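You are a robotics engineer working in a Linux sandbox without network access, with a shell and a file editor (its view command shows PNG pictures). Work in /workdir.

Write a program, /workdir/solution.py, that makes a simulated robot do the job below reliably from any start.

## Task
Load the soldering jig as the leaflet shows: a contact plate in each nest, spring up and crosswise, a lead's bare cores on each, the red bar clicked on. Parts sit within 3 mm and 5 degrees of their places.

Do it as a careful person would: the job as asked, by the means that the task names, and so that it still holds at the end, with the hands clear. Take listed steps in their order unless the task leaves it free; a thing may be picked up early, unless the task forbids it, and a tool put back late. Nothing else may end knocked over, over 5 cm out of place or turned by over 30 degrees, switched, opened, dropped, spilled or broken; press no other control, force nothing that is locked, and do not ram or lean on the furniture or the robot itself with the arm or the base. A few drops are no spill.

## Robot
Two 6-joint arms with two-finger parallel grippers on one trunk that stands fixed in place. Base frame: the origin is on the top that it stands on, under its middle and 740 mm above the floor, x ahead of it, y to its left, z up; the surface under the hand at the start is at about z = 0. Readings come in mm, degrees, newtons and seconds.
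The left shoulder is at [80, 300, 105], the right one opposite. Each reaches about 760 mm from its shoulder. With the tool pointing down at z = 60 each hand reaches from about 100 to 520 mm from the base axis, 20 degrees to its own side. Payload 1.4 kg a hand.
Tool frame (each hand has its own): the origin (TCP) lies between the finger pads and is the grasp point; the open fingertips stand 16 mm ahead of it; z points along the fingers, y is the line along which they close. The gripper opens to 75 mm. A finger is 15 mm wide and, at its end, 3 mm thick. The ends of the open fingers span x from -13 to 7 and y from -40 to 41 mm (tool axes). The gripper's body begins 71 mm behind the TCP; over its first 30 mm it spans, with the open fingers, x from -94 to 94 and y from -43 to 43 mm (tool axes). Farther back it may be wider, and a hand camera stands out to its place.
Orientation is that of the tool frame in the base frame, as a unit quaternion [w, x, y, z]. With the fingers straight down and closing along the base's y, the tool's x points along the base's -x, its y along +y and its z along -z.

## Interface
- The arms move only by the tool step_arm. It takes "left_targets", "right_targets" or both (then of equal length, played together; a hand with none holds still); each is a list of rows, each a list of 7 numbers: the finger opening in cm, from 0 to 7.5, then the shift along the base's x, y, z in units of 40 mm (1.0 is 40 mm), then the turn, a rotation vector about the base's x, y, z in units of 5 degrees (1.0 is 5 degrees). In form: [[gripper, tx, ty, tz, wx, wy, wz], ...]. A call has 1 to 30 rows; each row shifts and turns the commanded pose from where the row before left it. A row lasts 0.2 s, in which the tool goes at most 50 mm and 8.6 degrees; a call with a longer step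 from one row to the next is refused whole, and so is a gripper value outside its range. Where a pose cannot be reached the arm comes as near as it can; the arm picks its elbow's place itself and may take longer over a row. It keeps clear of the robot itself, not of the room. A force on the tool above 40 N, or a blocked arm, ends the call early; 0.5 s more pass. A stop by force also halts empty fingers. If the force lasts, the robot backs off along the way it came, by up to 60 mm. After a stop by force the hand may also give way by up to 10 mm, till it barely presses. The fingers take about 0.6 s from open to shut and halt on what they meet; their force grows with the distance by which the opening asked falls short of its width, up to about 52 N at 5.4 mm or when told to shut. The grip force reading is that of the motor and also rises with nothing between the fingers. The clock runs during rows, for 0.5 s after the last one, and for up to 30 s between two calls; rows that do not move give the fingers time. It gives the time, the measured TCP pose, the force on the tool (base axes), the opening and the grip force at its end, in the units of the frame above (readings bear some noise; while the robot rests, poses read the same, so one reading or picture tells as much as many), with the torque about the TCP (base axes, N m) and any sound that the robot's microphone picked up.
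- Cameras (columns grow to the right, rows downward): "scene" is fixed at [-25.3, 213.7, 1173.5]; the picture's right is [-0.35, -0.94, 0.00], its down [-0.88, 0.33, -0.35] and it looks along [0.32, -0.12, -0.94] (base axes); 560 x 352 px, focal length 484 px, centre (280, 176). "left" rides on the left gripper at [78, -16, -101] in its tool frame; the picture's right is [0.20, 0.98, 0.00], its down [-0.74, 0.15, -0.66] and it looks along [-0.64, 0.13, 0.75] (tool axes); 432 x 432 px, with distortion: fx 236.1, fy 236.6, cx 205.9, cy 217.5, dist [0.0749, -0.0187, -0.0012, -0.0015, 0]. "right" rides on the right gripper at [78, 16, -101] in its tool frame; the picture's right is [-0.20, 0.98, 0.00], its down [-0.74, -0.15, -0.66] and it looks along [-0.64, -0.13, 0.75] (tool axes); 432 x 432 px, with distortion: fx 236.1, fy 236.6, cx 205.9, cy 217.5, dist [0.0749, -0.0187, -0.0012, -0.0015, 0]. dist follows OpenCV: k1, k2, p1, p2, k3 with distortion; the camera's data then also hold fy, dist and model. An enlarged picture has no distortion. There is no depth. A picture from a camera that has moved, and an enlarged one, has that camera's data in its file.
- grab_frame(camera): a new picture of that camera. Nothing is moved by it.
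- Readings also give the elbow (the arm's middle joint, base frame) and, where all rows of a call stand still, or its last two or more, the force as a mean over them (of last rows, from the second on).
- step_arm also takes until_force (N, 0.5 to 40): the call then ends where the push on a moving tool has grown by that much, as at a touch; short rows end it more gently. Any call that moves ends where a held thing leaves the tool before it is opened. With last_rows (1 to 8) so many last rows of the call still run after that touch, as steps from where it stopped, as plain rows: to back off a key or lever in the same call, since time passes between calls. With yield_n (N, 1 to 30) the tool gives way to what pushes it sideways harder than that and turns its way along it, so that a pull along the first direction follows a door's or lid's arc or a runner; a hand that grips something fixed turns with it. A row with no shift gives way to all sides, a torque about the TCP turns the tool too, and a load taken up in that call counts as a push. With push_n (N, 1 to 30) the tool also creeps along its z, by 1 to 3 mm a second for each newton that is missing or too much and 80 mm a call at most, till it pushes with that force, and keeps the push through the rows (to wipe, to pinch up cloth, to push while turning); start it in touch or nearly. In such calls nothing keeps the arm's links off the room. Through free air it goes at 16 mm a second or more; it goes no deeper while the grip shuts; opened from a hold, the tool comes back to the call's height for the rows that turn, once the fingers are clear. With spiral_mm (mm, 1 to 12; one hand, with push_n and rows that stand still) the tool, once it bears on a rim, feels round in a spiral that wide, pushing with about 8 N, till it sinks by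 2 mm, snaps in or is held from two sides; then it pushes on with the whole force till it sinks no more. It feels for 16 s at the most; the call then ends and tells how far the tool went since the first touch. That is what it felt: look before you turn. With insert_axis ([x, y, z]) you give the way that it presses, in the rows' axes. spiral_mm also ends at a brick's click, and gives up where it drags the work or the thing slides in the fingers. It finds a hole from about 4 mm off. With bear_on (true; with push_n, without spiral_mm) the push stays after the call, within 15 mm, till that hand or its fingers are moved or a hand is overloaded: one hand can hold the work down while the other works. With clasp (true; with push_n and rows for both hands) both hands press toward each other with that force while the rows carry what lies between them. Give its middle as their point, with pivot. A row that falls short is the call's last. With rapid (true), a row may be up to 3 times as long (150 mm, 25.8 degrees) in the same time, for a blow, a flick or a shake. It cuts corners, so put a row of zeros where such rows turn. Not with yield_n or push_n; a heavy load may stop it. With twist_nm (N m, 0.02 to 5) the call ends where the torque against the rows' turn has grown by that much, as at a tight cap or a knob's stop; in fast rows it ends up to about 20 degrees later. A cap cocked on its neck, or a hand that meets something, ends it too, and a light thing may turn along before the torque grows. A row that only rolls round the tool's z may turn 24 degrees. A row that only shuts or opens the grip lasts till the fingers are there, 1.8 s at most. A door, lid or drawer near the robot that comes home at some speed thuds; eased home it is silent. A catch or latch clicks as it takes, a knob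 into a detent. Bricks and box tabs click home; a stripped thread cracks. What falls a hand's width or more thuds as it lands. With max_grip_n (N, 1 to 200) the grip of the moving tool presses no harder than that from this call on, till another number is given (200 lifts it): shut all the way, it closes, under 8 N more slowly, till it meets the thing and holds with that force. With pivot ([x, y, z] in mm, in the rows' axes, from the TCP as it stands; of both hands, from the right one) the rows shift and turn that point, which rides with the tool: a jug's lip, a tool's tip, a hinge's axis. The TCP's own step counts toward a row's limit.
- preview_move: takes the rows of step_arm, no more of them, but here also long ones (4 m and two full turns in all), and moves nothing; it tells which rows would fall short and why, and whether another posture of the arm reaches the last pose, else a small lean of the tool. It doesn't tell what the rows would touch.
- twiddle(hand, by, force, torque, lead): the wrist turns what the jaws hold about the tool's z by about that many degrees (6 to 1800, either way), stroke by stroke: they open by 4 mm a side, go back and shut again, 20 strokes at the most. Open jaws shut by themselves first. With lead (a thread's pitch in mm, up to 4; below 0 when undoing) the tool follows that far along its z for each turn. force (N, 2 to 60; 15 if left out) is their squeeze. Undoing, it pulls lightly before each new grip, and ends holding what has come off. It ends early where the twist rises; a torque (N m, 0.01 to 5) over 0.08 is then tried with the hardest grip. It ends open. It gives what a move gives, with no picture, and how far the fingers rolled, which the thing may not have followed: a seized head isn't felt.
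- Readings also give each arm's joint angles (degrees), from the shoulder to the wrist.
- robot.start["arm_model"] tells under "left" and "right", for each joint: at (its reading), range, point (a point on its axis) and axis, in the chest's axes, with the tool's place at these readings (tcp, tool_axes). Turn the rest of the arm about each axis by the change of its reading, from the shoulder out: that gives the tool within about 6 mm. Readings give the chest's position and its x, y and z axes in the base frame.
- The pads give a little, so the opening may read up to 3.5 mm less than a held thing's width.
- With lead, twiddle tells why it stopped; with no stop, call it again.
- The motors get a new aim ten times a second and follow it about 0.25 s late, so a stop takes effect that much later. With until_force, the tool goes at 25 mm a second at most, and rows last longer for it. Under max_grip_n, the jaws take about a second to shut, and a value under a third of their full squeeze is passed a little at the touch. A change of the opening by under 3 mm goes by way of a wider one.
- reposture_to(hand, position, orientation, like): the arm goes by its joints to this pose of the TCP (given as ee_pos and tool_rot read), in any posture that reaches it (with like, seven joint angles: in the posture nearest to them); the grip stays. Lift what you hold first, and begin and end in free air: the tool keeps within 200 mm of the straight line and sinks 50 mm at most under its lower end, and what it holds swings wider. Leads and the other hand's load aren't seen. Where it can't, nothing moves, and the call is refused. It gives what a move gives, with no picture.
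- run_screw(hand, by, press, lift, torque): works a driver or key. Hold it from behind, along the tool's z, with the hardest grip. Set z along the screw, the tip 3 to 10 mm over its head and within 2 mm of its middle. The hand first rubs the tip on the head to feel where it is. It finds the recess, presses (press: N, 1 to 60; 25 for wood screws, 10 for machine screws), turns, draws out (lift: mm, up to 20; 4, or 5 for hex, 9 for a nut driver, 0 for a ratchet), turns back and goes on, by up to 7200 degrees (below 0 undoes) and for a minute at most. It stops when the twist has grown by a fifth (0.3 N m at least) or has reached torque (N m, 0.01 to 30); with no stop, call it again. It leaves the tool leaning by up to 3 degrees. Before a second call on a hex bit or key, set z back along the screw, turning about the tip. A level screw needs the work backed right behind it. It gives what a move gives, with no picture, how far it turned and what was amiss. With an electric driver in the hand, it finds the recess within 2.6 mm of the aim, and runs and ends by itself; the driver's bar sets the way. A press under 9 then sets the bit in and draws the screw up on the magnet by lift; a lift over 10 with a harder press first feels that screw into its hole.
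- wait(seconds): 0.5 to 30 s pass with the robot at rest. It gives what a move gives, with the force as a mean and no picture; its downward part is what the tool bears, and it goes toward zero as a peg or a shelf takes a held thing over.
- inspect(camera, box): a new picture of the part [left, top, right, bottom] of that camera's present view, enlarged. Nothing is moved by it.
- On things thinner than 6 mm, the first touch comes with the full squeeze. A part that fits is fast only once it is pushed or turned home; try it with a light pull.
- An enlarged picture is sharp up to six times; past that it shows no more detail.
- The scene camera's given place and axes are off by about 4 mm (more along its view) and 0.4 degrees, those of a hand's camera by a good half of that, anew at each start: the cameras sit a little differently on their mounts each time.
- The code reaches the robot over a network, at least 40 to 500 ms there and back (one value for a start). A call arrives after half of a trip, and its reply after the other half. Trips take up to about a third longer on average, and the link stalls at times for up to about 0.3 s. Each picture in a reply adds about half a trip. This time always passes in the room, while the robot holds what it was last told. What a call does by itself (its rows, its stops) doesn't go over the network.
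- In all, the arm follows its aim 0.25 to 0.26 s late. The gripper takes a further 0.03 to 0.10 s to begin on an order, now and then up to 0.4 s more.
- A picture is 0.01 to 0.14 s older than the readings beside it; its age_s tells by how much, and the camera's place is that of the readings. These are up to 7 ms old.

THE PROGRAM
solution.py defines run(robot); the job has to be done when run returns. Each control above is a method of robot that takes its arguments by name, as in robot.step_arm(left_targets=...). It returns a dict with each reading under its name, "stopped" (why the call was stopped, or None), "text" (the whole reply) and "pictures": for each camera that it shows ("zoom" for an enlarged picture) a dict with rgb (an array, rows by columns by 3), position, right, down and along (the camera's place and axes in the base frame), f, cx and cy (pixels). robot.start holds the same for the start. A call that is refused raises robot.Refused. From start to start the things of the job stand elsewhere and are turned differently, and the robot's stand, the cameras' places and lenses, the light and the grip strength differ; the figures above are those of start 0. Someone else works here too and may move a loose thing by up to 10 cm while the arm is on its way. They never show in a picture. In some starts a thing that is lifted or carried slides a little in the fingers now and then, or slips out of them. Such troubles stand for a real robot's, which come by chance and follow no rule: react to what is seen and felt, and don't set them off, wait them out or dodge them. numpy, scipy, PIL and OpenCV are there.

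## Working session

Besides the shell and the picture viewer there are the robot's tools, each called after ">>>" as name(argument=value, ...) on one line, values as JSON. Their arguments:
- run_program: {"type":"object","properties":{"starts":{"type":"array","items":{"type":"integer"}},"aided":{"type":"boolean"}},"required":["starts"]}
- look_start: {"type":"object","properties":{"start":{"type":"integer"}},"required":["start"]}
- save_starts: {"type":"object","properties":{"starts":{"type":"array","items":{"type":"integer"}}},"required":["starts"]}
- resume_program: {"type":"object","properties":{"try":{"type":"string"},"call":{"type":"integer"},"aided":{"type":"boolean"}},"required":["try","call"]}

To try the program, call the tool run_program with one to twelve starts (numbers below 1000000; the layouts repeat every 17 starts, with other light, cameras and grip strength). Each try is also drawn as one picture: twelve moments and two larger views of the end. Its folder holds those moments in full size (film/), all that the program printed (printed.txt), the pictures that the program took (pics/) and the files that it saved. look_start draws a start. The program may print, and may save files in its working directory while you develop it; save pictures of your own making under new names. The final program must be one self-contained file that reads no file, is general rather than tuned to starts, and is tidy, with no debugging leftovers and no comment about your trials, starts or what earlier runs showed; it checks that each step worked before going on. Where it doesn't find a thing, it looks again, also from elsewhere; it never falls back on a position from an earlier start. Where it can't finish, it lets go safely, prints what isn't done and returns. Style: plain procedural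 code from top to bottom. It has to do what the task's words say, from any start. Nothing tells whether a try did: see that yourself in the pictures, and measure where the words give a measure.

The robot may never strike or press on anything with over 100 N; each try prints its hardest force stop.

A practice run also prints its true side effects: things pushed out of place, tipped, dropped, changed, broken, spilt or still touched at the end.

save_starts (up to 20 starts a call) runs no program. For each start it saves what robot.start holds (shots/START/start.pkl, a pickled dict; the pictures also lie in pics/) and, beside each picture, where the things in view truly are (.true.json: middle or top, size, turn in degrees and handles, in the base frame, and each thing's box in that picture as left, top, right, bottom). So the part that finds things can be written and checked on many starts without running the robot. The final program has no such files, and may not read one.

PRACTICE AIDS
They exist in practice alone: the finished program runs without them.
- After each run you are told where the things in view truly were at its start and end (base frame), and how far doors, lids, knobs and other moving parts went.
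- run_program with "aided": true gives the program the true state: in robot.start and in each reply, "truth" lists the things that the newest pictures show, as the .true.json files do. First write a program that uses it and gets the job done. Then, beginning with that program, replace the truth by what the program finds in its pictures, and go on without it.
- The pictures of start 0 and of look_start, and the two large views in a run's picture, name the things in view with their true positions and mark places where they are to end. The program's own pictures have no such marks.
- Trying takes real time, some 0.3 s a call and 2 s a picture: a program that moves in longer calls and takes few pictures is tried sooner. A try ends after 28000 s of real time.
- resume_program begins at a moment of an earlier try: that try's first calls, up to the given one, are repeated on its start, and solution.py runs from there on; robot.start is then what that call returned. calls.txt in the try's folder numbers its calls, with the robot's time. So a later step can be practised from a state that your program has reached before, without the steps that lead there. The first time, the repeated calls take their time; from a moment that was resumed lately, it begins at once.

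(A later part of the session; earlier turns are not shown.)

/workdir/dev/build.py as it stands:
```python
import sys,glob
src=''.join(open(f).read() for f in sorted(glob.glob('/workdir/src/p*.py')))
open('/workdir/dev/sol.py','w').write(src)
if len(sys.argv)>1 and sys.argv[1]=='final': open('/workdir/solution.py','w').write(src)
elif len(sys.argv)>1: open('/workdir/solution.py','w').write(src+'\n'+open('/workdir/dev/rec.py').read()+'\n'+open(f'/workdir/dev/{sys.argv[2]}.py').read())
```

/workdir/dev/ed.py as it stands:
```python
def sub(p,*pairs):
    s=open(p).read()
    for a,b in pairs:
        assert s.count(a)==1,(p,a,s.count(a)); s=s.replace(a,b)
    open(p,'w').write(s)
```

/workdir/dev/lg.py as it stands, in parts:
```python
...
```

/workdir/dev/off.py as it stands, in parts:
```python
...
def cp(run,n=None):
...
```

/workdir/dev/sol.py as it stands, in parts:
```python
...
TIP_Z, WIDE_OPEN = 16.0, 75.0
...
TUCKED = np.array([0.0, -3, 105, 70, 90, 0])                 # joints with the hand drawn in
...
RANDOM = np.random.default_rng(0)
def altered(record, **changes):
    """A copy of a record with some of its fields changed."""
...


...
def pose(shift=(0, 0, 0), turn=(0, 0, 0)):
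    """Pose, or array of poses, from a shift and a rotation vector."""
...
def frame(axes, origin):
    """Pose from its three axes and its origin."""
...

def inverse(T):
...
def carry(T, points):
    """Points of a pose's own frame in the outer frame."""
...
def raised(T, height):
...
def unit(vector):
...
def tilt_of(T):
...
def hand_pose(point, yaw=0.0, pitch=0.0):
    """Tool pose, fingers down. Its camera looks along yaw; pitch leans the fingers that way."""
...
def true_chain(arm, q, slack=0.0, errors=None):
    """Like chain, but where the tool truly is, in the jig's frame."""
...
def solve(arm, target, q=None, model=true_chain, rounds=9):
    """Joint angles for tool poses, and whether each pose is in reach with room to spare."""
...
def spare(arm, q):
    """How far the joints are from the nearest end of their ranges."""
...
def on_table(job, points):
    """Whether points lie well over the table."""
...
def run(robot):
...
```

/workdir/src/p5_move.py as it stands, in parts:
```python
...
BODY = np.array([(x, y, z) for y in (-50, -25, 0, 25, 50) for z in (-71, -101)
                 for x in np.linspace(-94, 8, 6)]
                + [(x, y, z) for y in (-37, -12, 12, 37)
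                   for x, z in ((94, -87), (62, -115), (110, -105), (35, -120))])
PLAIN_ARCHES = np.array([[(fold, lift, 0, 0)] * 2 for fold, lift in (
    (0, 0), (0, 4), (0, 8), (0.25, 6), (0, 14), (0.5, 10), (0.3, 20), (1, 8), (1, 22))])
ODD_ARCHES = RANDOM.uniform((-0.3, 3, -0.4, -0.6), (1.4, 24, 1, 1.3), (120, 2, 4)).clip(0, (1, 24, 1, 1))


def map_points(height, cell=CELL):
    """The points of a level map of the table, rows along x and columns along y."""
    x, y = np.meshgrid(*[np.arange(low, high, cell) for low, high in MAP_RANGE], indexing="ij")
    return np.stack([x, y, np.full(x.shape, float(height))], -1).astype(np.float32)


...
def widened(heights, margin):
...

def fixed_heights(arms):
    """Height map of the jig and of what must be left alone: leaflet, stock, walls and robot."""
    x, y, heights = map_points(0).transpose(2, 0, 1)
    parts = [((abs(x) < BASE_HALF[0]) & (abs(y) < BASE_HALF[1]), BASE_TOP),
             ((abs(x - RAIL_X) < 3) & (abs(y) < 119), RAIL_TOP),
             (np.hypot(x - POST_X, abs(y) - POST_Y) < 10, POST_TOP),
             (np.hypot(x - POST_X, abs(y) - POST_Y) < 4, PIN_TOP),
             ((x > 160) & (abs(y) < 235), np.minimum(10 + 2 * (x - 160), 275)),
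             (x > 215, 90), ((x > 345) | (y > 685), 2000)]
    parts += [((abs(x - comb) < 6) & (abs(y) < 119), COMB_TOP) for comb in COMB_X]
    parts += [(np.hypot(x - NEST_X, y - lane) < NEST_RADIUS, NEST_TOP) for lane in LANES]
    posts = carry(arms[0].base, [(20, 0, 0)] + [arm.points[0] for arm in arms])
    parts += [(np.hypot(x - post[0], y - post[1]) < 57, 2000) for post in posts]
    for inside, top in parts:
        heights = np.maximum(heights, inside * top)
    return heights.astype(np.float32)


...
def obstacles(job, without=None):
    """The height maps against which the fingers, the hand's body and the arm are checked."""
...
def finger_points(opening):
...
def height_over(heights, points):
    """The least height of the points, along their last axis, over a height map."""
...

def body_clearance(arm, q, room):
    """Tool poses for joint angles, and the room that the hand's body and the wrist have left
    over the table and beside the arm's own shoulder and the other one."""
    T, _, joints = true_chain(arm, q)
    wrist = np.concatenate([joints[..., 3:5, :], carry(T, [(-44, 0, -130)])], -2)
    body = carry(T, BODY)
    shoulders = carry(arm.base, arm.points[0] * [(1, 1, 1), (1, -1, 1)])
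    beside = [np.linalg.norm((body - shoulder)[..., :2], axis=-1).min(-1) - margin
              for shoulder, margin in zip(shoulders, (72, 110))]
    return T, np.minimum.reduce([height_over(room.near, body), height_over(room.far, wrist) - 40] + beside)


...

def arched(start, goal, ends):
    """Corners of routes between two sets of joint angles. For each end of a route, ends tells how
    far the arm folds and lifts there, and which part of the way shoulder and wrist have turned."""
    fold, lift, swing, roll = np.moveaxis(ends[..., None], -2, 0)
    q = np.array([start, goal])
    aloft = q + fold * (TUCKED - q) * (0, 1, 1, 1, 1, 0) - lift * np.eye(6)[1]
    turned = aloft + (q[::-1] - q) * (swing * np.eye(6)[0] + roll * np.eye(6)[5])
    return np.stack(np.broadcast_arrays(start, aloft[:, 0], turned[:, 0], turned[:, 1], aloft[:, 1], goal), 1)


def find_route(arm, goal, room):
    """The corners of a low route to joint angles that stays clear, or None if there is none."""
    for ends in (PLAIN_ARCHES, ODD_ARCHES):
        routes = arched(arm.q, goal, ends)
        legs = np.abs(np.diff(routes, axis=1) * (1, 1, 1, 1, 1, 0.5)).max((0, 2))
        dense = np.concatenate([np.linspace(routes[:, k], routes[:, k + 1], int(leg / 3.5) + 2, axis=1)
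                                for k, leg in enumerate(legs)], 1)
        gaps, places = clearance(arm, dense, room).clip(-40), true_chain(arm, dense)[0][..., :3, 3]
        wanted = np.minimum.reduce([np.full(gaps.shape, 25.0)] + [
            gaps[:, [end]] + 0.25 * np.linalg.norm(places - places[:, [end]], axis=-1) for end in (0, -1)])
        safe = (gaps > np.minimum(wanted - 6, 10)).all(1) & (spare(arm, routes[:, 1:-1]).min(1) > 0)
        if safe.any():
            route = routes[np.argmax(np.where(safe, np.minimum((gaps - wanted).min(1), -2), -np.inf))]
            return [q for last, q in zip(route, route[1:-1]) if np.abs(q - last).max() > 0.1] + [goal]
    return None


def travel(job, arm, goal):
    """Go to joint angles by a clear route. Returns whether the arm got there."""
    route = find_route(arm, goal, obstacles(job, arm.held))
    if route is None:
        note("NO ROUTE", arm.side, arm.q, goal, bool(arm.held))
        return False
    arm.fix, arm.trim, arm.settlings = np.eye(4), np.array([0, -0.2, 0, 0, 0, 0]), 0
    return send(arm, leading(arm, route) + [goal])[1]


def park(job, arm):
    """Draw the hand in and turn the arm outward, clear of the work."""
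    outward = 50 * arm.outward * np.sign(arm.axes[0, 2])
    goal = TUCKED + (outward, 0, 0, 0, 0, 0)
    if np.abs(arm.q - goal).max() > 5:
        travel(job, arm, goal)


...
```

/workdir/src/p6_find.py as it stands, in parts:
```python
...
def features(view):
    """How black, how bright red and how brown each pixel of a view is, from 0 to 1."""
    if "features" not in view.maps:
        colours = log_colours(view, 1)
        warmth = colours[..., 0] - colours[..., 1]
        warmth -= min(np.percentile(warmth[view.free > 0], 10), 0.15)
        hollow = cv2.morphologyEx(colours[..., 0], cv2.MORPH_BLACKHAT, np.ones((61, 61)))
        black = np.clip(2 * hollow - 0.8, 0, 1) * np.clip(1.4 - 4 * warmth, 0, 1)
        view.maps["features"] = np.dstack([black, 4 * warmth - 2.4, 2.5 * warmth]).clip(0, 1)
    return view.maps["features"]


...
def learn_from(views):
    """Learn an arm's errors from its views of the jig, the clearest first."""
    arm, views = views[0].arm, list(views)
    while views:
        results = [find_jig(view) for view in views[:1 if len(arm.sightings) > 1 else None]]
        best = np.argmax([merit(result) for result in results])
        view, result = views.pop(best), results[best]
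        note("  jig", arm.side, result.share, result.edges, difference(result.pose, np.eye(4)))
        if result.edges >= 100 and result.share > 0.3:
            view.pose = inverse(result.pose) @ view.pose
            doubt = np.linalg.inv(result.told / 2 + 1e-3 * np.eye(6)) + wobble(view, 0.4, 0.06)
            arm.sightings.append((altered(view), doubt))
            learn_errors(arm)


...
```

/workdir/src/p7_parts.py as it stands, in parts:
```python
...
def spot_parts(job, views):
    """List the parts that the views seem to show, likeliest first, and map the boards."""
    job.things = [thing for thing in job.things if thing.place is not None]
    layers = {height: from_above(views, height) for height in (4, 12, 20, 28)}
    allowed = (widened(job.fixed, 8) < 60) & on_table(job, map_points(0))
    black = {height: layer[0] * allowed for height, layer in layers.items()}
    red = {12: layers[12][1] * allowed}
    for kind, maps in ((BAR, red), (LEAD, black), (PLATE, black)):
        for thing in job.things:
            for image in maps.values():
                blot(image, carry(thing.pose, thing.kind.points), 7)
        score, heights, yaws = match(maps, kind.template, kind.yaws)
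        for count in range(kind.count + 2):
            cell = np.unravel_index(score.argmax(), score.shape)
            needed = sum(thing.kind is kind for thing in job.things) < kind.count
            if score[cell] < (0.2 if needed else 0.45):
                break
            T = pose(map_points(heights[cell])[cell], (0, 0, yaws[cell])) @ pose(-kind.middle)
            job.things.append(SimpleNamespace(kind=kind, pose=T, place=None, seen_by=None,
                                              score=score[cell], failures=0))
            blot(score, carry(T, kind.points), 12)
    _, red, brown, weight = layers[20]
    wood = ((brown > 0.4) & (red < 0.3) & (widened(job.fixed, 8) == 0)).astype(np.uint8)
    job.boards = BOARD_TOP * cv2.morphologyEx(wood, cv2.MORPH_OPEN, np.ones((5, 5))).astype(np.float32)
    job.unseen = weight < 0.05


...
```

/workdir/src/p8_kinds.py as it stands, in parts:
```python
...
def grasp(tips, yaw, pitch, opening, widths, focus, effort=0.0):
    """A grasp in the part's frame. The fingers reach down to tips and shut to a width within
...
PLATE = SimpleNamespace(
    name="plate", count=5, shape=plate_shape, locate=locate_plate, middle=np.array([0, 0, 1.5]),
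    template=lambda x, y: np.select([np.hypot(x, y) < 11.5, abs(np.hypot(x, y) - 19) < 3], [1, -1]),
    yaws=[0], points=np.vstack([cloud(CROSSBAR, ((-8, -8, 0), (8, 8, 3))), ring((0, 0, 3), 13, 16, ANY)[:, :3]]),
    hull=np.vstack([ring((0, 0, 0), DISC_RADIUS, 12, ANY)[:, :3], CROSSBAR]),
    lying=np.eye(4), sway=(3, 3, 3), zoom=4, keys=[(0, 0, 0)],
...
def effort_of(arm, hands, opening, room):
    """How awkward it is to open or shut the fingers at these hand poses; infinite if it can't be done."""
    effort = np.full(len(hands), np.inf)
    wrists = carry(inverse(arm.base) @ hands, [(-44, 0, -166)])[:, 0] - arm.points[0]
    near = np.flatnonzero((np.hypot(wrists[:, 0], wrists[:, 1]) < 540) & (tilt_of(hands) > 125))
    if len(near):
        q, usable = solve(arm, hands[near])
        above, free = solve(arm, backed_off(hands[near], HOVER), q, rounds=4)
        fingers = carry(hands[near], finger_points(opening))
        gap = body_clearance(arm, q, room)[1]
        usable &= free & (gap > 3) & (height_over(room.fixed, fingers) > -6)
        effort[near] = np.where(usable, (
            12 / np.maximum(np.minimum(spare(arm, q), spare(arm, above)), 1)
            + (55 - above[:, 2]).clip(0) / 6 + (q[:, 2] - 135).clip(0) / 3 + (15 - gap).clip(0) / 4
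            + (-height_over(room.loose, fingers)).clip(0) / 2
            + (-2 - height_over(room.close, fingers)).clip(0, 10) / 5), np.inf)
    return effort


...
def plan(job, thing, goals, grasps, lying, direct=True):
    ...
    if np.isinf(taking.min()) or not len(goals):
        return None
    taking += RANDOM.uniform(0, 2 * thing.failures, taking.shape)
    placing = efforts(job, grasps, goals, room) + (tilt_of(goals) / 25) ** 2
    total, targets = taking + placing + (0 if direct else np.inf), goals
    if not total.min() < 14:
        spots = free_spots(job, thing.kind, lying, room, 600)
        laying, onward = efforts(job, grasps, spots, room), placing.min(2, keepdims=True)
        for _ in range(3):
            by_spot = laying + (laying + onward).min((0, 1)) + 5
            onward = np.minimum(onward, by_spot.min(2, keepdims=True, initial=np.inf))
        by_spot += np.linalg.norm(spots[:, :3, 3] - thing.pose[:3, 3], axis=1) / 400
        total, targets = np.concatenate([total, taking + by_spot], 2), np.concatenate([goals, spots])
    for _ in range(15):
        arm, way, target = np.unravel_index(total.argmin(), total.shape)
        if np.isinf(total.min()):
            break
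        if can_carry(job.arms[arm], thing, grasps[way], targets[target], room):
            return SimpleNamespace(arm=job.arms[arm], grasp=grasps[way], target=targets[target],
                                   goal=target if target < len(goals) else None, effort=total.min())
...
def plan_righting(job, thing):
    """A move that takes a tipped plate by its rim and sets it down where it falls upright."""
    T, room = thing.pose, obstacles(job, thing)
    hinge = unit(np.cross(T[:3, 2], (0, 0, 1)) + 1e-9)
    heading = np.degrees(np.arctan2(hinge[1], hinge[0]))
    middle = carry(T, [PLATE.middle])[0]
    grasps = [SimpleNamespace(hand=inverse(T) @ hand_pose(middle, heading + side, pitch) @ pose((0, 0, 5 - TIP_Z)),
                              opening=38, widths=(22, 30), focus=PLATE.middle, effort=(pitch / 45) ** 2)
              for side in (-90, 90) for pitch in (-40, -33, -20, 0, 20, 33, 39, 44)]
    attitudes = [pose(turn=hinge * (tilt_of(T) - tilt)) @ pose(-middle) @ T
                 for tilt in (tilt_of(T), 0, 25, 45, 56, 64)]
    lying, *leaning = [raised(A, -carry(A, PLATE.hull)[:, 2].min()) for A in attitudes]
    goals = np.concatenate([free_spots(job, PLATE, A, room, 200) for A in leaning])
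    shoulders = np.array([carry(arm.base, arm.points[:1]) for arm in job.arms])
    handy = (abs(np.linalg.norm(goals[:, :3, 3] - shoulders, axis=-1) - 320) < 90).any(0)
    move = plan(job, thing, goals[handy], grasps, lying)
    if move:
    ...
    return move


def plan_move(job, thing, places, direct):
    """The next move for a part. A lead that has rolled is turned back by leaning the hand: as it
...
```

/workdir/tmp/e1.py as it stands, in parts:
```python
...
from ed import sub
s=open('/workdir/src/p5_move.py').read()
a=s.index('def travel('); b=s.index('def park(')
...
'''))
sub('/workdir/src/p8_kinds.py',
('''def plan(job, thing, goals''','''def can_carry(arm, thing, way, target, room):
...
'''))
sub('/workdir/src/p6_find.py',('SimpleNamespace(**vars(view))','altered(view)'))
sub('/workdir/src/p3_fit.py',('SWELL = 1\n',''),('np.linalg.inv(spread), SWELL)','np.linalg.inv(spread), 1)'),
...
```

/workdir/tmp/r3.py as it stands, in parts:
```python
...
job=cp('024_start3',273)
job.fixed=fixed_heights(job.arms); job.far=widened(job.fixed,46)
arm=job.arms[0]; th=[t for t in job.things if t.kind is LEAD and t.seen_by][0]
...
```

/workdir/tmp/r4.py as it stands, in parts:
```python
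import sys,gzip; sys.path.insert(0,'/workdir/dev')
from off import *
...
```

```bash
cd /workdir; cat > tmp/e2.py <<'EOF'
import sys; sys.path.insert(0,'/workdir/dev')
from ed import sub
p='/workdir/src/p5_move.py'
s=open(p).read()
a=s.index('def body_clearance('); b=s.index('def arched(')
s=s[:a]+'''def shoulders(arm):
    """Where the arm's own shoulder and the other one stand."""
    return carry(arm.base, arm.points[0] * [(1, 1, 1), (1, -1, 1)])


def gaps_round(arm, q, room, points):
    """The room that the wrist and some points of the hand have left at joint angles: over the
    things on the table, and beside the robot's two shoulders and the post between them."""
    T, _, joints = true_chain(arm, q)
    wrist = np.concatenate([joints[..., 3:5, :], carry(T, [(-44, 0, -130)])], -2)
    points, post = carry(T, points), carry(arm.base, [(20, 0, 0)])
    beside = [np.linalg.norm((part - centre)[..., :2], axis=-1).min(-1) - margin for part, centre, margin
              in zip((points, points, points, wrist), (*shoulders(arm), post, post), (72, 110, 67, 100))]
    return np.array([np.minimum(height_over(room.near, points), height_over(room.far, wrist) - 40),
                     np.min(beside, axis=0)])


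def hand_points(arm):
    """Points all over the hand and what it holds, in the tool frame."""
    held = [carry(arm.grip, arm.held.kind.hull)] if arm.held else []
    return np.vstack([BODY, finger_points(arm.opening)[::3]] + held)


def clearance(arm, q, room):
    return gaps_round(arm, q, room, hand_points(arm)).min(0)


'''+s[b:]
a=s.index('def find_route('); b=s.index('def travel(')
s=s[:a]+'''def find_route(arm, goal, room):
    """The corners of a low route to joint angles that stays clear, or None if there is none.
    The robot itself keeps an empty hand off its own body, so that alone bars no route."""
    for ends in (PLAIN_ARCHES, np.vstack([PLAIN_ARCHES, ODD_ARCHES])):
        routes = arched(arm.q, goal, ends)
        legs = np.abs(np.diff(routes, axis=1) * (1, 1, 1, 1, 1, 0.5)).max((0, 2))
        dense = np.concatenate([np.linspace(routes[:, k], routes[:, k + 1], int(leg / 3.5) + 2, axis=1)
                                for k, leg in enumerate(legs)], 1)
        gaps, places = gaps_round(arm, dense, room, hand_points(arm)).clip(-40), true_chain(arm, dense)[0][..., :3, 3]
        wanted = np.minimum(*[gaps[..., [end]] + 0.25 * np.linalg.norm(places - places[:, [end]], axis=-1)
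                              for end in (0, -1)])
        over, beside = (gaps - np.minimum(wanted, np.reshape((25, 5), (2, 1, 1)))).min(-1)
        safe = ((gaps[0] > np.minimum(wanted[0] - 6, 10)).all(1) & ((beside > -12) | (arm.held is None))
                & (spare(arm, routes[:, 1:-1]).min(1) > 0))
        best = np.argmax(np.where(safe, np.minimum(over, beside).clip(max=-2), -np.inf))
        if safe[best] and beside[best] > -12:
            break
    corners = [q for last, q in zip(routes[best], routes[best, 1:-1]) if np.abs(q - last).max() > 0.1]
    return corners + [goal] if safe[best] else None


'''+s[b:]
open(p,'w').write(s)
sub(p,('''    posts = carry(arms[0].base, [(20, 0, 0)] + [arm.points[0] for arm in arms])
    parts += [(np.hypot(x - post[0], y - post[1]) < 57, 2000) for post in posts]
''',''),('def fixed_heights(arms):','def fixed_heights():'),('leaflet, stock, walls and robot."""','leaflet, stock and walls."""'),
('''    if np.abs(arm.q - goal).max() > 5:
        travel(job, arm, goal)
''','''    for _ in range(3):
        if np.abs(arm.q - goal).max() > 5:
            travel(job, arm, goal)
'''))
sub('/workdir/src/p6_find.py',('fixed_heights(job.arms)','fixed_heights()'))
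sub('/workdir/src/p7_parts.py',('''        for thing in job.things:
            for image in maps.values():''','''        if sum(thing.kind is kind for thing in job.things) == kind.count:
            continue
        for thing in job.things:
            for image in maps.values():'''))
sub('/workdir/src/p8_kinds.py',('gap = body_clearance(arm, q, room)[1]','gap = gaps_round(arm, q, room, BODY).min(0)'),
('''    """A move that takes a tipped plate by its rim and sets it down where it falls upright."""
    T, room = thing.pose, obstacles(job, thing)
    hinge = unit(np.cross(T[:3, 2], (0, 0, 1)) + 1e-9)
    heading = np.degrees(np.arctan2(hinge[1], hinge[0]))
    middle = carry(T, [PLATE.middle])[0]
    grasps = [SimpleNamespace(hand=inverse(T) @ hand_pose(middle, heading + side, pitch) @ pose((0, 0, 5 - TIP_Z)),
                              opening=38, widths=(22, 30), focus=PLATE.middle, effort=(pitch / 45) ** 2)
              for side in (-90, 90) for pitch in (-40, -33, -20, 0, 20, 33, 39, 44)]
''','''    """A move that takes a tipped or far plate by its rim and sets it down near by, where it
    falls upright."""
    T, room, grasps = thing.pose, obstacles(job, thing), []
    middle, floor = carry(T, [PLATE.middle])[0], carry(T, PLATE.hull)[:, 2].min()
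    outward = min(middle - shoulders(job.arms[0]), key=np.linalg.norm)
    hinge = unit(np.cross(T[:3, 2] if tilt_of(T) > 12 else outward, (0, 0, 1)) + 1e-9)
    for side, pitch in itertools.product((-90, 90), (-40, -33, -20, 0, 20, 33, 39, 44)):
        hand = hand_pose(middle, np.degrees(np.arctan2(hinge[1], hinge[0])) + side, pitch) @ pose((0, 0, 5 - TIP_Z))
        hand = raised(hand, max(0, floor - 0.7 - carry(hand, finger_points(0))[:, 2].min()))
        grasps.append(SimpleNamespace(hand=inverse(T) @ hand, opening=38, widths=(22, 30), focus=PLATE.middle,
                                      effort=(pitch / 45) ** 2))
'''),
('''    shoulders = np.array([carry(arm.base, arm.points[:1]) for arm in job.arms])
    handy = (abs(np.linalg.norm(goals[:, :3, 3] - shoulders, axis=-1) - 320) < 90).any(0)
''','''    handy = (abs(np.linalg.norm(goals[:, :3, 3] - shoulders(job.arms[0])[:, None], axis=-1) - 320) < 90).any(0)
'''))
EOF
python3 tmp/e2.py; sed -i 's/fixed_heights(job.arms)/fixed_heights()/' tmp/p.py tmp/r3.py
sed -i 's/arm=job.arms\[.right. in l\]/job.fixed=fixed_heights(); job.far=widened(job.fixed,46); &/' tmp/r4.py
python3 - <<'EOF'
s=open('/workdir/tmp/r4.py').read()
a=s.index('        out=[]')
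s=s[:a]+'''        t0=time.time(); r=find_route(arm,b,room); t=time.time()-t0
        if r is not None:
            d=np.concatenate([np.linspace(u,v,20) for u,v in zip([a]+r,r)]); g=gaps_round(arm,d,room,hand_points(arm))
        print(run[-2:],n,arm.side,r and (len(r),g.min(1).round(),g[:,[0,-1]].round().tolist()),'%.1fs'%t)
'''
open('/workdir/tmp/r4.py','w').write(s)
EOF
python3 tmp/r4.py 025_start69 025_start70 025_start73 025_start84 | cut -c1-160 | awk 'NR<16 || /None/' | head -30; python3 tmp/r3.py
cat > tmp/r5.py <<'EOF'
import sys; sys.path.insert(0,'/workdir/dev')
from off import *
job=cp('025_start77',348); job.fixed=fixed_heights(); job.far=widened(job.fixed,46)
th=[t for t in job.things if t.kind is PLATE and t.place is None and t.seen_by][0]
for d in ((0,0,0),(25,0,0),(40,0,0),(0,60,0),(20,80,0)):
    t=altered(th,pose=pose(d)@th.pose); job2=altered(job,things=[t if x is th else x for x in job.things])
    t0=time.time(); m=plan_move(job2,t,PLATE.places[[3]],True)
    print(t.pose[:3,3],np.linalg.norm((t.pose[:3,3]-shoulders(job.arms[0]))[:,:2],axis=1),m and (m.arm.side,m.effort.round(1),m.target[:3,3],tilt_of(m.target).round(),tilt_of(t.pose@m.grasp.hand).round(),m.grasp.opening,carry(t.pose@m.grasp.hand,finger_points(38))[:,2].min().round(1)),'%.0fs'%(time.time()-t0))
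EOF
python3 tmp/r5.py
```

```text
69 55 right (2, array([104., -51.]), [[127.0, 104.0], [-7.0, 17.0]]) 0.9s
69 551 left (4, array([ 14., -10.]), [[80.0, 14.0], [6.0, 32.0]]) 0.6s
69 551 left (2, array([80., -6.]), [[80.0, 96.0], [6.0, 64.0]]) 0.0s
69 555 left (4, array([13., -9.]), [[75.0, 13.0], [5.0, 32.0]]) 0.6s
69 559 left (4, array([ 13., -10.]), [[81.0, 13.0], [5.0, 32.0]]) 0.7s
69 559 left (2, array([81., -0.]), [[81.0, 98.0], [5.0, 68.0]]) 0.0s
70 48 right (5, array([88., -3.]), [[88.0, 91.0], [32.0, 93.0]]) 0.5s
73 483 right (2, array([80.,  1.]), [[121.0, 80.0], [15.0, 73.0]]) 0.0s
73 546 right (2, array([87., -4.]), [[87.0, 119.0], [33.0, 16.0]]) 0.0s
73 604 right (2, array([80., -3.]), [[119.0, 80.0], [17.0, 49.0]]) 0.0s
73 669 right (2, array([88.,  3.]), [[88.0, 119.0], [60.0, 16.0]]) 0.0s
73 727 right (2, array([88.,  8.]), [[119.0, 88.0], [19.0, 71.0]]) 0.0s
73 794 right (2, array([88.,  4.]), [[88.0, 119.0], [61.0, 16.0]]) 0.0s
84 230 left (2, array([ 20., -33.]), [[44.0, 20.0], [18.0, 38.0]]) 0.7s
84 232 left (2, array([ 19., -50.]), [[43.0, 19.0], [20.0, 37.0]]) 0.6s
[-60.45  39.59  67.07  60.11  74.39 -59.07] [ 66.43  51.74  44.4   76.96 108.5   73.95]
1.9836266040802002 [array([-60.45,  -2.46,  87.93,  65.55,  82.98, -59.07]), array([-60.45,  -2.46,  87.93,  65.55,  82.98, -40.8 ]), array([ 66.43,  33.5 ,  44.4 ,  76.96, 108.5 ,  53.91]), array([ 66.43,  33.5 ,  44.4 ,  76.96, 108.5 ,  73.95]), array([ 66.43,  51.74,  44.4 ,  76.96, 108.5 ,  73.95])]
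11.073392152786255 left None 26.04055240922829 [-35.24 483.27   6.5 ] 179.7656934353306
13.011722326278687 left None 26.47505417184117 [-21.58 484.64   6.5 ] -177.9481150277265
12.433329343795776 left None 26.733315617404145 [-63.65 513.92   6.5 ] -171.88446641944626
[ 170.75 -328.57   -0.71] [624.78 502.78] ('right', np.float64(2.4), array([ -39.3 , -103.66,   12.53]), np.float64(2.0), np.float64(147.0), 38, np.float64(-1.7)) 5s
[ 195.75 -328.57   -0.71] [644.78 525.43] ('right', np.float64(4.1), array([ -30.28, -122.64,   12.53]), np.float64(2.0), np.float64(136.0), 38, np.float64(-1.7)) 5s
[ 210.75 -328.57   -0.71] [656.94 539.13] None 1s
[ 170.75 -268.57   -0.71] [590.12 531.48] ('right', np.float64(2.5), array([ -16.79, -118.84,   12.51]), np.float64(2.0), np.float64(147.0), 38, np.float64(-1.7)) 4s
[ 190.75 -248.57   -0.71] [596.66 559.02] None 1s
```

```bash
cd /workdir; python3 - <<'EOF'
import sys; sys.path.insert(0,'/workdir/dev')
from ed import sub
p='/workdir/src/p5_move.py'
sub(p,('''PLAIN_ARCHES = np.array([[(fold, lift, 0, 0)] * 2''','''PLAIN_ARCHES = np.array([[(fold, lift, 0, 0, 0)] * 2'''),
('''RANDOM.uniform((-0.3, 3, -0.4, -0.6), (1.4, 24, 1, 1.3), (120, 2, 4)).clip(0, (1, 24, 1, 1))''',
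 '''RANDOM.uniform((-0.5, 3, -0.4, -0.4, -0.6), (1.4, 24, 0.5, 1, 1.3), (150, 2, 5)).clip(0, (1, 24, 1, 1, 1))'''),
('''    """Corners of routes between two sets of joint angles. For each end of a route, ends tells how
    far the arm folds and lifts there, and which part of the way shoulder and wrist have turned."""
    fold, lift, swing, roll = np.moveaxis(ends[..., None], -2, 0)
    q = np.array([start, goal])
    aloft = q + fold * (TUCKED - q) * (0, 1, 1, 1, 1, 0) - lift * np.eye(6)[1]
    turned = aloft + (q[::-1] - q) * (swing * np.eye(6)[0] + roll * np.eye(6)[5])
''','''    """Corners of routes between two sets of joint angles. For each end of a route, ends tells how
    far the arm folds and lifts there, then how far it swings toward straight ahead, and which part
    of the way its shoulder and its wrist turn."""
    fold, lift, ahead, swing, roll = np.moveaxis(ends[..., None], -2, 0)
    q, joint = np.array([start, goal]), np.eye(6)
    aloft = q + fold * (TUCKED - q) * (0, 1, 1, 1, 1, 0) - lift * joint[1]
    turned = aloft + (q[::-1] - q) * (swing * joint[0] + roll * joint[5])
    turned *= 1 - ahead * joint[0]
'''),
('''or None if there is none.
    The robot itself keeps an empty hand off its own body, so that alone bars no route."""''','''or None if there is none."""'''),
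('''((beside > -12) | (arm.held is None))''','''(beside > -18)'''),
('''        safe = ((gaps[0] > np.minimum(wanted[0] - 6, 10)).all(1) & (beside > -18)
                & (spare(arm, routes[:, 1:-1]).min(1) > 0))
''','''        safe = (gaps[0] > np.minimum(wanted[0] - 6, 10)).all(1) & (beside > -18)
        safe &= spare(arm, routes[:, 1:-1]).min(1) > 0
'''))
EOF
python3 tmp/r4.py 025_start69 025_start70 025_start73 025_start84 | cut -c1-160 | awk 'NR<16 || /None/' | head -30; python3 dev/lg.py 025_start84 'plan|ex |spotted|!' 200 420 200
```

```text
69 55 right None 1.1s
69 551 left (5, array([14., -5.]), [[80.0, 14.0], [6.0, 32.0]]) 0.8s
69 551 left (2, array([80., -6.]), [[80.0, 96.0], [6.0, 64.0]]) 0.0s
69 555 left (5, array([13., -5.]), [[75.0, 13.0], [5.0, 32.0]]) 0.9s
69 559 left (5, array([13., -6.]), [[81.0, 13.0], [5.0, 32.0]]) 0.8s
69 559 left (2, array([81., -0.]), [[81.0, 98.0], [5.0, 68.0]]) 0.0s
70 48 right (5, array([88., 25.]), [[88.0, 91.0], [32.0, 93.0]]) 0.7s
73 483 right (2, array([80.,  1.]), [[121.0, 80.0], [15.0, 73.0]]) 0.0s
73 546 right (2, array([87., -4.]), [[87.0, 119.0], [33.0, 16.0]]) 0.0s
73 604 right (2, array([80., -3.]), [[119.0, 80.0], [17.0, 49.0]]) 0.0s
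73 669 right (2, array([88.,  3.]), [[88.0, 119.0], [60.0, 16.0]]) 0.0s
73 727 right (2, array([88.,  8.]), [[119.0, 88.0], [19.0, 71.0]]) 0.0s
73 794 right (2, array([88.,  4.]), [[88.0, 119.0], [61.0, 16.0]]) 0.0s
84 230 left (5, array([20., -6.]), [[44.0, 20.0], [18.0, 38.0]]) 1.0s
84 232 left (5, array([19., -5.]), [[43.0, 19.0], [20.0, 37.0]]) 0.9s
84 234 left None 1.3s
84 242 left None 1.2s
84 306 left None 1.1s
84 315 left None 0.9s
212 381 plan plate right None 9.21 [-190.8 -59.2 0] tilt 0 [-3 -0.5 21.8 0 0 -90] 12 
227 427 plan plate left 0 3.25 [118.3 50 22] tilt 0 [-3 -5.2 22.7 22 -22 88] 12 
232 448 plan plate left 0 4.18 [118.3 50 22] tilt 0 [-3 -5.2 22.7 22 -22 88] 12 
234 458 plan plate left 0 5.22 [118.3 50 22] tilt 0 [-3 -3.6 22.9 15.7 -15.7 89] 12 
236 468 plan plate left 0 5.39 [118.3 50 22] tilt 0 [-3 -5.2 22.7 22 -22 88] 12 
238 477 plan plate left 0 4.92 [118.3 50 22] tilt 0 [-3 -5.2 22.7 22 -22 88] 12 
240 486 plan plate left 0 9.63 [118.3 50 22] tilt 0 [-3 -5.2 22.7 22 -22 88] 12 
242 498 plan plate left 0 9.07 [118.3 50 22] tilt 0 [-3 -3.6 22.9 15.7 -15.7 89] 7 
293 584 spotted b[-128 -428 12]0.52 l[-20 472 4]0.97 l[64 358 20]0.87 l[68 310 20]0.86 l[-26 56 20]0.82 l[90 262 20]0.71 l[-94 -2 28]0.51 p[-192 -60 4]0.82 
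295 594 plan plate left 0 3.24 [118.3 50 22] tilt 0 [-3 -5.2 22.7 22 -22 88] 12 
300 616 plan plate left 0 3.85 [118.3 50 22] tilt 0 [-3 -3.6 22.9 15.7 -15.7 89] 12 
302 625 plan plate left 0 5.73 [118.3 50 22] tilt 0 [-3 -5.2 22.7 22 -22 88] 12 
304 635 plan plate left 0 4.22 [118.3 50 22] tilt 0 [-3 -3.6 22.9 15.7 -15.7 89] 12 
306 645 plan plate left 0 6.27 [118.3 50 22] tilt 0 [-3 -3.6 22.9 15.7 -15.7 89] 12 
308 656 plan plate left 0 3.71 [118.3 50 22] tilt 0 [-3 -3.6 22.9 15.7 -15.7 89] 12 
310 666 plan plate left 0 5.48 [118.3 50 22] tilt 0 [-3 -5.2 22.7 22 -22 88] 12 
312 677 plan plate left 0 7.54 [118.3 50 22] tilt 0 [-3 -3.6 22.9 15.7 -15.7 89] 12 
323 712 ! None ['right hand out of reach, approached as far as the arm can: row 3 (row 3: the arm would meet the other arm; short by 3.0 mm and 1.0 degrees)'] None 
342 734 ! None ['right hand out of reach, approached as far as the arm can: row 2 (row 2: the arm would meet the other arm; short by 19.0 mm and 2.0 degrees)'] None 
342 734 spotted b[-124 -426 12]0.37 l[-24 56 12]0.90 l[96 264 20]0.77 l[116 286 4]0.70 l[-92 -8 28]0.65 l[70 252 28]0.64 l[128 336 4]0.52 l[96 312 20]0.49 p[140 118 4]0.60 
394 823 spotted b[-128 -428 12]0.51 l[-20 472 4]0.96 l[64 358 20]0.87 l[64 310 20]0.84 l[-26 56 20]0.82 l[60 264 20]0.75 l[-92 6 28]0.51 p[-192 -60 4]0.84 
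396 834 plan plate left 0 3.24 [118.3 50 22] tilt 0 [-3 -5.2 22.7 22 -22 88] 12 
402 860 plan plate left 0 3.40 [118.3 50 22] tilt 0 [-3 -5.2 22.7 22 -22 88] 12 
```

```bash
cd /workdir; python3 - <<'EOF'
import sys; sys.path.insert(0,'/workdir/dev')
from ed import sub
p='/workdir/src/p5_move.py'
s=open(p).read()
a=s.index('PLAIN_ARCHES = '); b=s.index('def map_points(')
s=s[:a]+'''
# Routes to choose from, the plainest first. For their five numbers at each end, see arched.
ARCHES = np.vstack([
    [[(fold, lift, ahead, 0, 0)] * 2 for ahead in (0, 0.15, 0.3, 0.5)
     for fold, lift in ((0, 0), (0, 4), (0, 8), (0.25, 6), (0, 14), (0.5, 10), (0.3, 20), (1, 8), (1, 22))],
    RANDOM.uniform((-0.5, 3, -0.6, -0.4, -0.6), (1.4, 24, 0.5, 1, 1.3), (150, 2, 5)).clip(0, (1, 24, 1, 1, 1))])


'''+s[b:]
open(p,'w').write(s)
sub(p,('''    for ends in (PLAIN_ARCHES, np.vstack([PLAIN_ARCHES, ODD_ARCHES])):
        routes = arched(arm.q, goal, ends)
''','''    for count in (9, len(ARCHES)):
        routes = arched(arm.q, goal, ARCHES[:count])
'''))
EOF
python3 tmp/r4.py 025_start69 025_start70 025_start73 025_start84 | cut -c1-160 | awk 'NR<2 || /None/' | head -30; python3 tmp/r3.py | tail -4
cat > tmp/r6.py <<'EOF'
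# random pairs of usable postures: how often is there no route?
import sys; sys.path.insert(0,'/workdir/dev')
from off import *
for run in sys.argv[1:]:
    job=cp(run); job.fixed=fixed_heights(); job.far=widened(job.fixed,46); room=obstacles(job)
    for arm in job.arms:
        arm.opening=12; n=3000
        P=RANDOM.uniform((-250,-600,40),(150,600,130),(n,3)); H=np.array([hand_pose(p,RANDOM.uniform(-180,180),RANDOM.uniform(-30,35)) for p in P])
        q,ok=solve(arm,H); ok&=(clearance(arm,q,room)>5)&(q[:,2]<140)&on_table(job,P); Q=q[ok]; bad=0; t0=time.time()
        park=TUCKED+(50*arm.outward*np.sign(arm.axes[0,2]),0,0,0,0,0)
        for k in range(80):
            arm.q=Q[2*k]; g=Q[2*k+1] if k%2 else park
            if find_route(arm,g,room) is None: bad+=1; print('  ',arm.q.round(),g.round(),gaps_round(arm,np.array([arm.q,g]),room,hand_points(arm)).round().tolist())
        print(run,arm.side,len(Q),bad,'%.1f s each'%((time.time()-t0)/80))
EOF
python3 tmp/r6.py 025_start84 025_start73
```

```text
69 55 right (4, array([81., -7.]), [[127.0, 104.0], [-7.0, 17.0]]) 1.5s
2.925619602203369 [array([-60.45,  -6.06, 105.  ,  70.  ,  90.  , -59.07]), array([-39.71,  -6.06, 105.  ,  70.  ,  90.  ,  45.53]), array([ 63.95,  30.61,  44.4 ,  76.96, 108.5 ,  46.93]), array([ 66.43,  30.61,  44.4 ,  76.96, 108.5 ,  73.95]), array([ 66.43,  51.74,  44.4 ,  76.96, 108.5 ,  73.95])]
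12.834777593612671 left None 26.04055240922829 [-35.24 483.27   6.5 ] 179.7656934353306
12.393712759017944 left None 26.196712227013535 [-34.59 482.66   6.5 ] 174.44044148144155
13.145694732666016 left None 25.83719767449213 [-69.11 476.7    6.5 ] -179.15907935430806
025_start84 left 536 0 0.0 s each
025_start84 right 771 0 0.0 s each
025_start73 left 823 0 0.0 s each
025_start73 right 456 0 0.1 s each
```

```bash
cd /workdir; python3 - <<'EOF'
import sys; sys.path.insert(0,'/workdir/dev')
from ed import sub
sub('/workdir/src/p6_find.py',
('''        view.maps["features"] = np.dstack([black, 4 * warmth - 2.4, 2.5 * warmth]).clip(0, 1)
    return view.maps["features"]
''','''        layers = np.dstack([black, 4 * warmth - 2.4, 2.5 * warmth]).clip(0, 1)
        view.maps = {"features": np.rint(255 * layers).astype(np.uint8)}
    return view.maps["features"] / np.float32(255)
'''),
('''        view, result = views.pop(best), results[best]
''','''        view, result = views.pop(best), results[best]
        view.maps.clear()
'''))
EOF
sed -i '/^peak(.plan/,$d' tmp/m1.py; python3 tmp/m1.py; python3 tmp/r6.py 025_start84; python3 tmp/r4.py 025_start69 025_start84 | grep -c None; python3 dev/lg.py 025_start69 'plan|rock|!|ex ' 200 700 130 | head -50
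```

```text
import 92
views kept 33 peak 36 MB rss 137 0.2s
47
spot kept 25 peak 82 MB rss 186 11.7s
025_start84 left 536 0 0.0 s each
025_start84 right 771 0 0.0 s each
0
209 385 plan plate left None 10.44 [-28.5 -98.6 12] tilt 0 [-3 -0.5 21.8 0 0 -90] 12 
221 421 plan plate left 0 4.00 [118.3 -100 22] tilt 0 [-3 -4.6 22.5 15.7 15.7 -89] 12 
258 482 plan lead left 4 4.56 [-92.8 100 29] tilt 0 [46.5 0 10.7 -0.1 0 -0] 16 
288 533 plan lead left 3 1.75 [-92.8 50 29] tilt 0 [58.6 0 11.3 0.1 10 0] 16 
316 585 plan lead left 2 2.73 [-92.8 0 29] tilt 0 [46.5 0 10.7 -0.1 0 -0] 16 
344 637 plan lead left 1 2.21 [-92.8 -50 29] tilt 0 [46.5 0 10.7 -0.1 0 0] 16 
377 693 plan lead left None 13.55 [-35.8 481.6 6.5] tilt 1 [111.5 0 10.7 0 0 180] 16 
381 718 rock 
392 736 plan lead left 0 2.24 [-92.8 -100 29] tilt 0 [46.5 -0.1 10.7 0.4 0 0] 16 
401 763 ! stopped in row 17 (left hand): the held thing left the tool; the commanded pose is now the measured one [] None 
471 874 plan lead left 0 2.29 [-92.8 -100 29] tilt 0 [46.5 0 10.7 0 0 -0] 16 
534 968 plan bar right None 8.97 [-201.5 -184.1 0] tilt 0 [0.5 0 28.5 0 0 0] 28 
546 998 plan bar left 1 1.35 [21.8 0 31.7] tilt 0 [-0.5 0 28.5 0 0 180] 28 
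555 1019 plan bar left 1 3.75 [21.8 0 31.7] tilt 0 [1.6 0 29.3 15.7 0 179.3] 28 
559 1027 plan bar left 1 6.11 [21.8 0 31.7] tilt 0 [-0.5 0 28.5 0 0 180] 28 
614 1120 plan bar left 1 1.38 [21.8 0 31.7] tilt 0 [-0.5 0 28.5 0 0 180] 28 
648 1185 ! None ['heard: snap'] snap 
```

```bash
cd /workdir; python3 dev/build.py dev t_job
```

```text
(no output)
```

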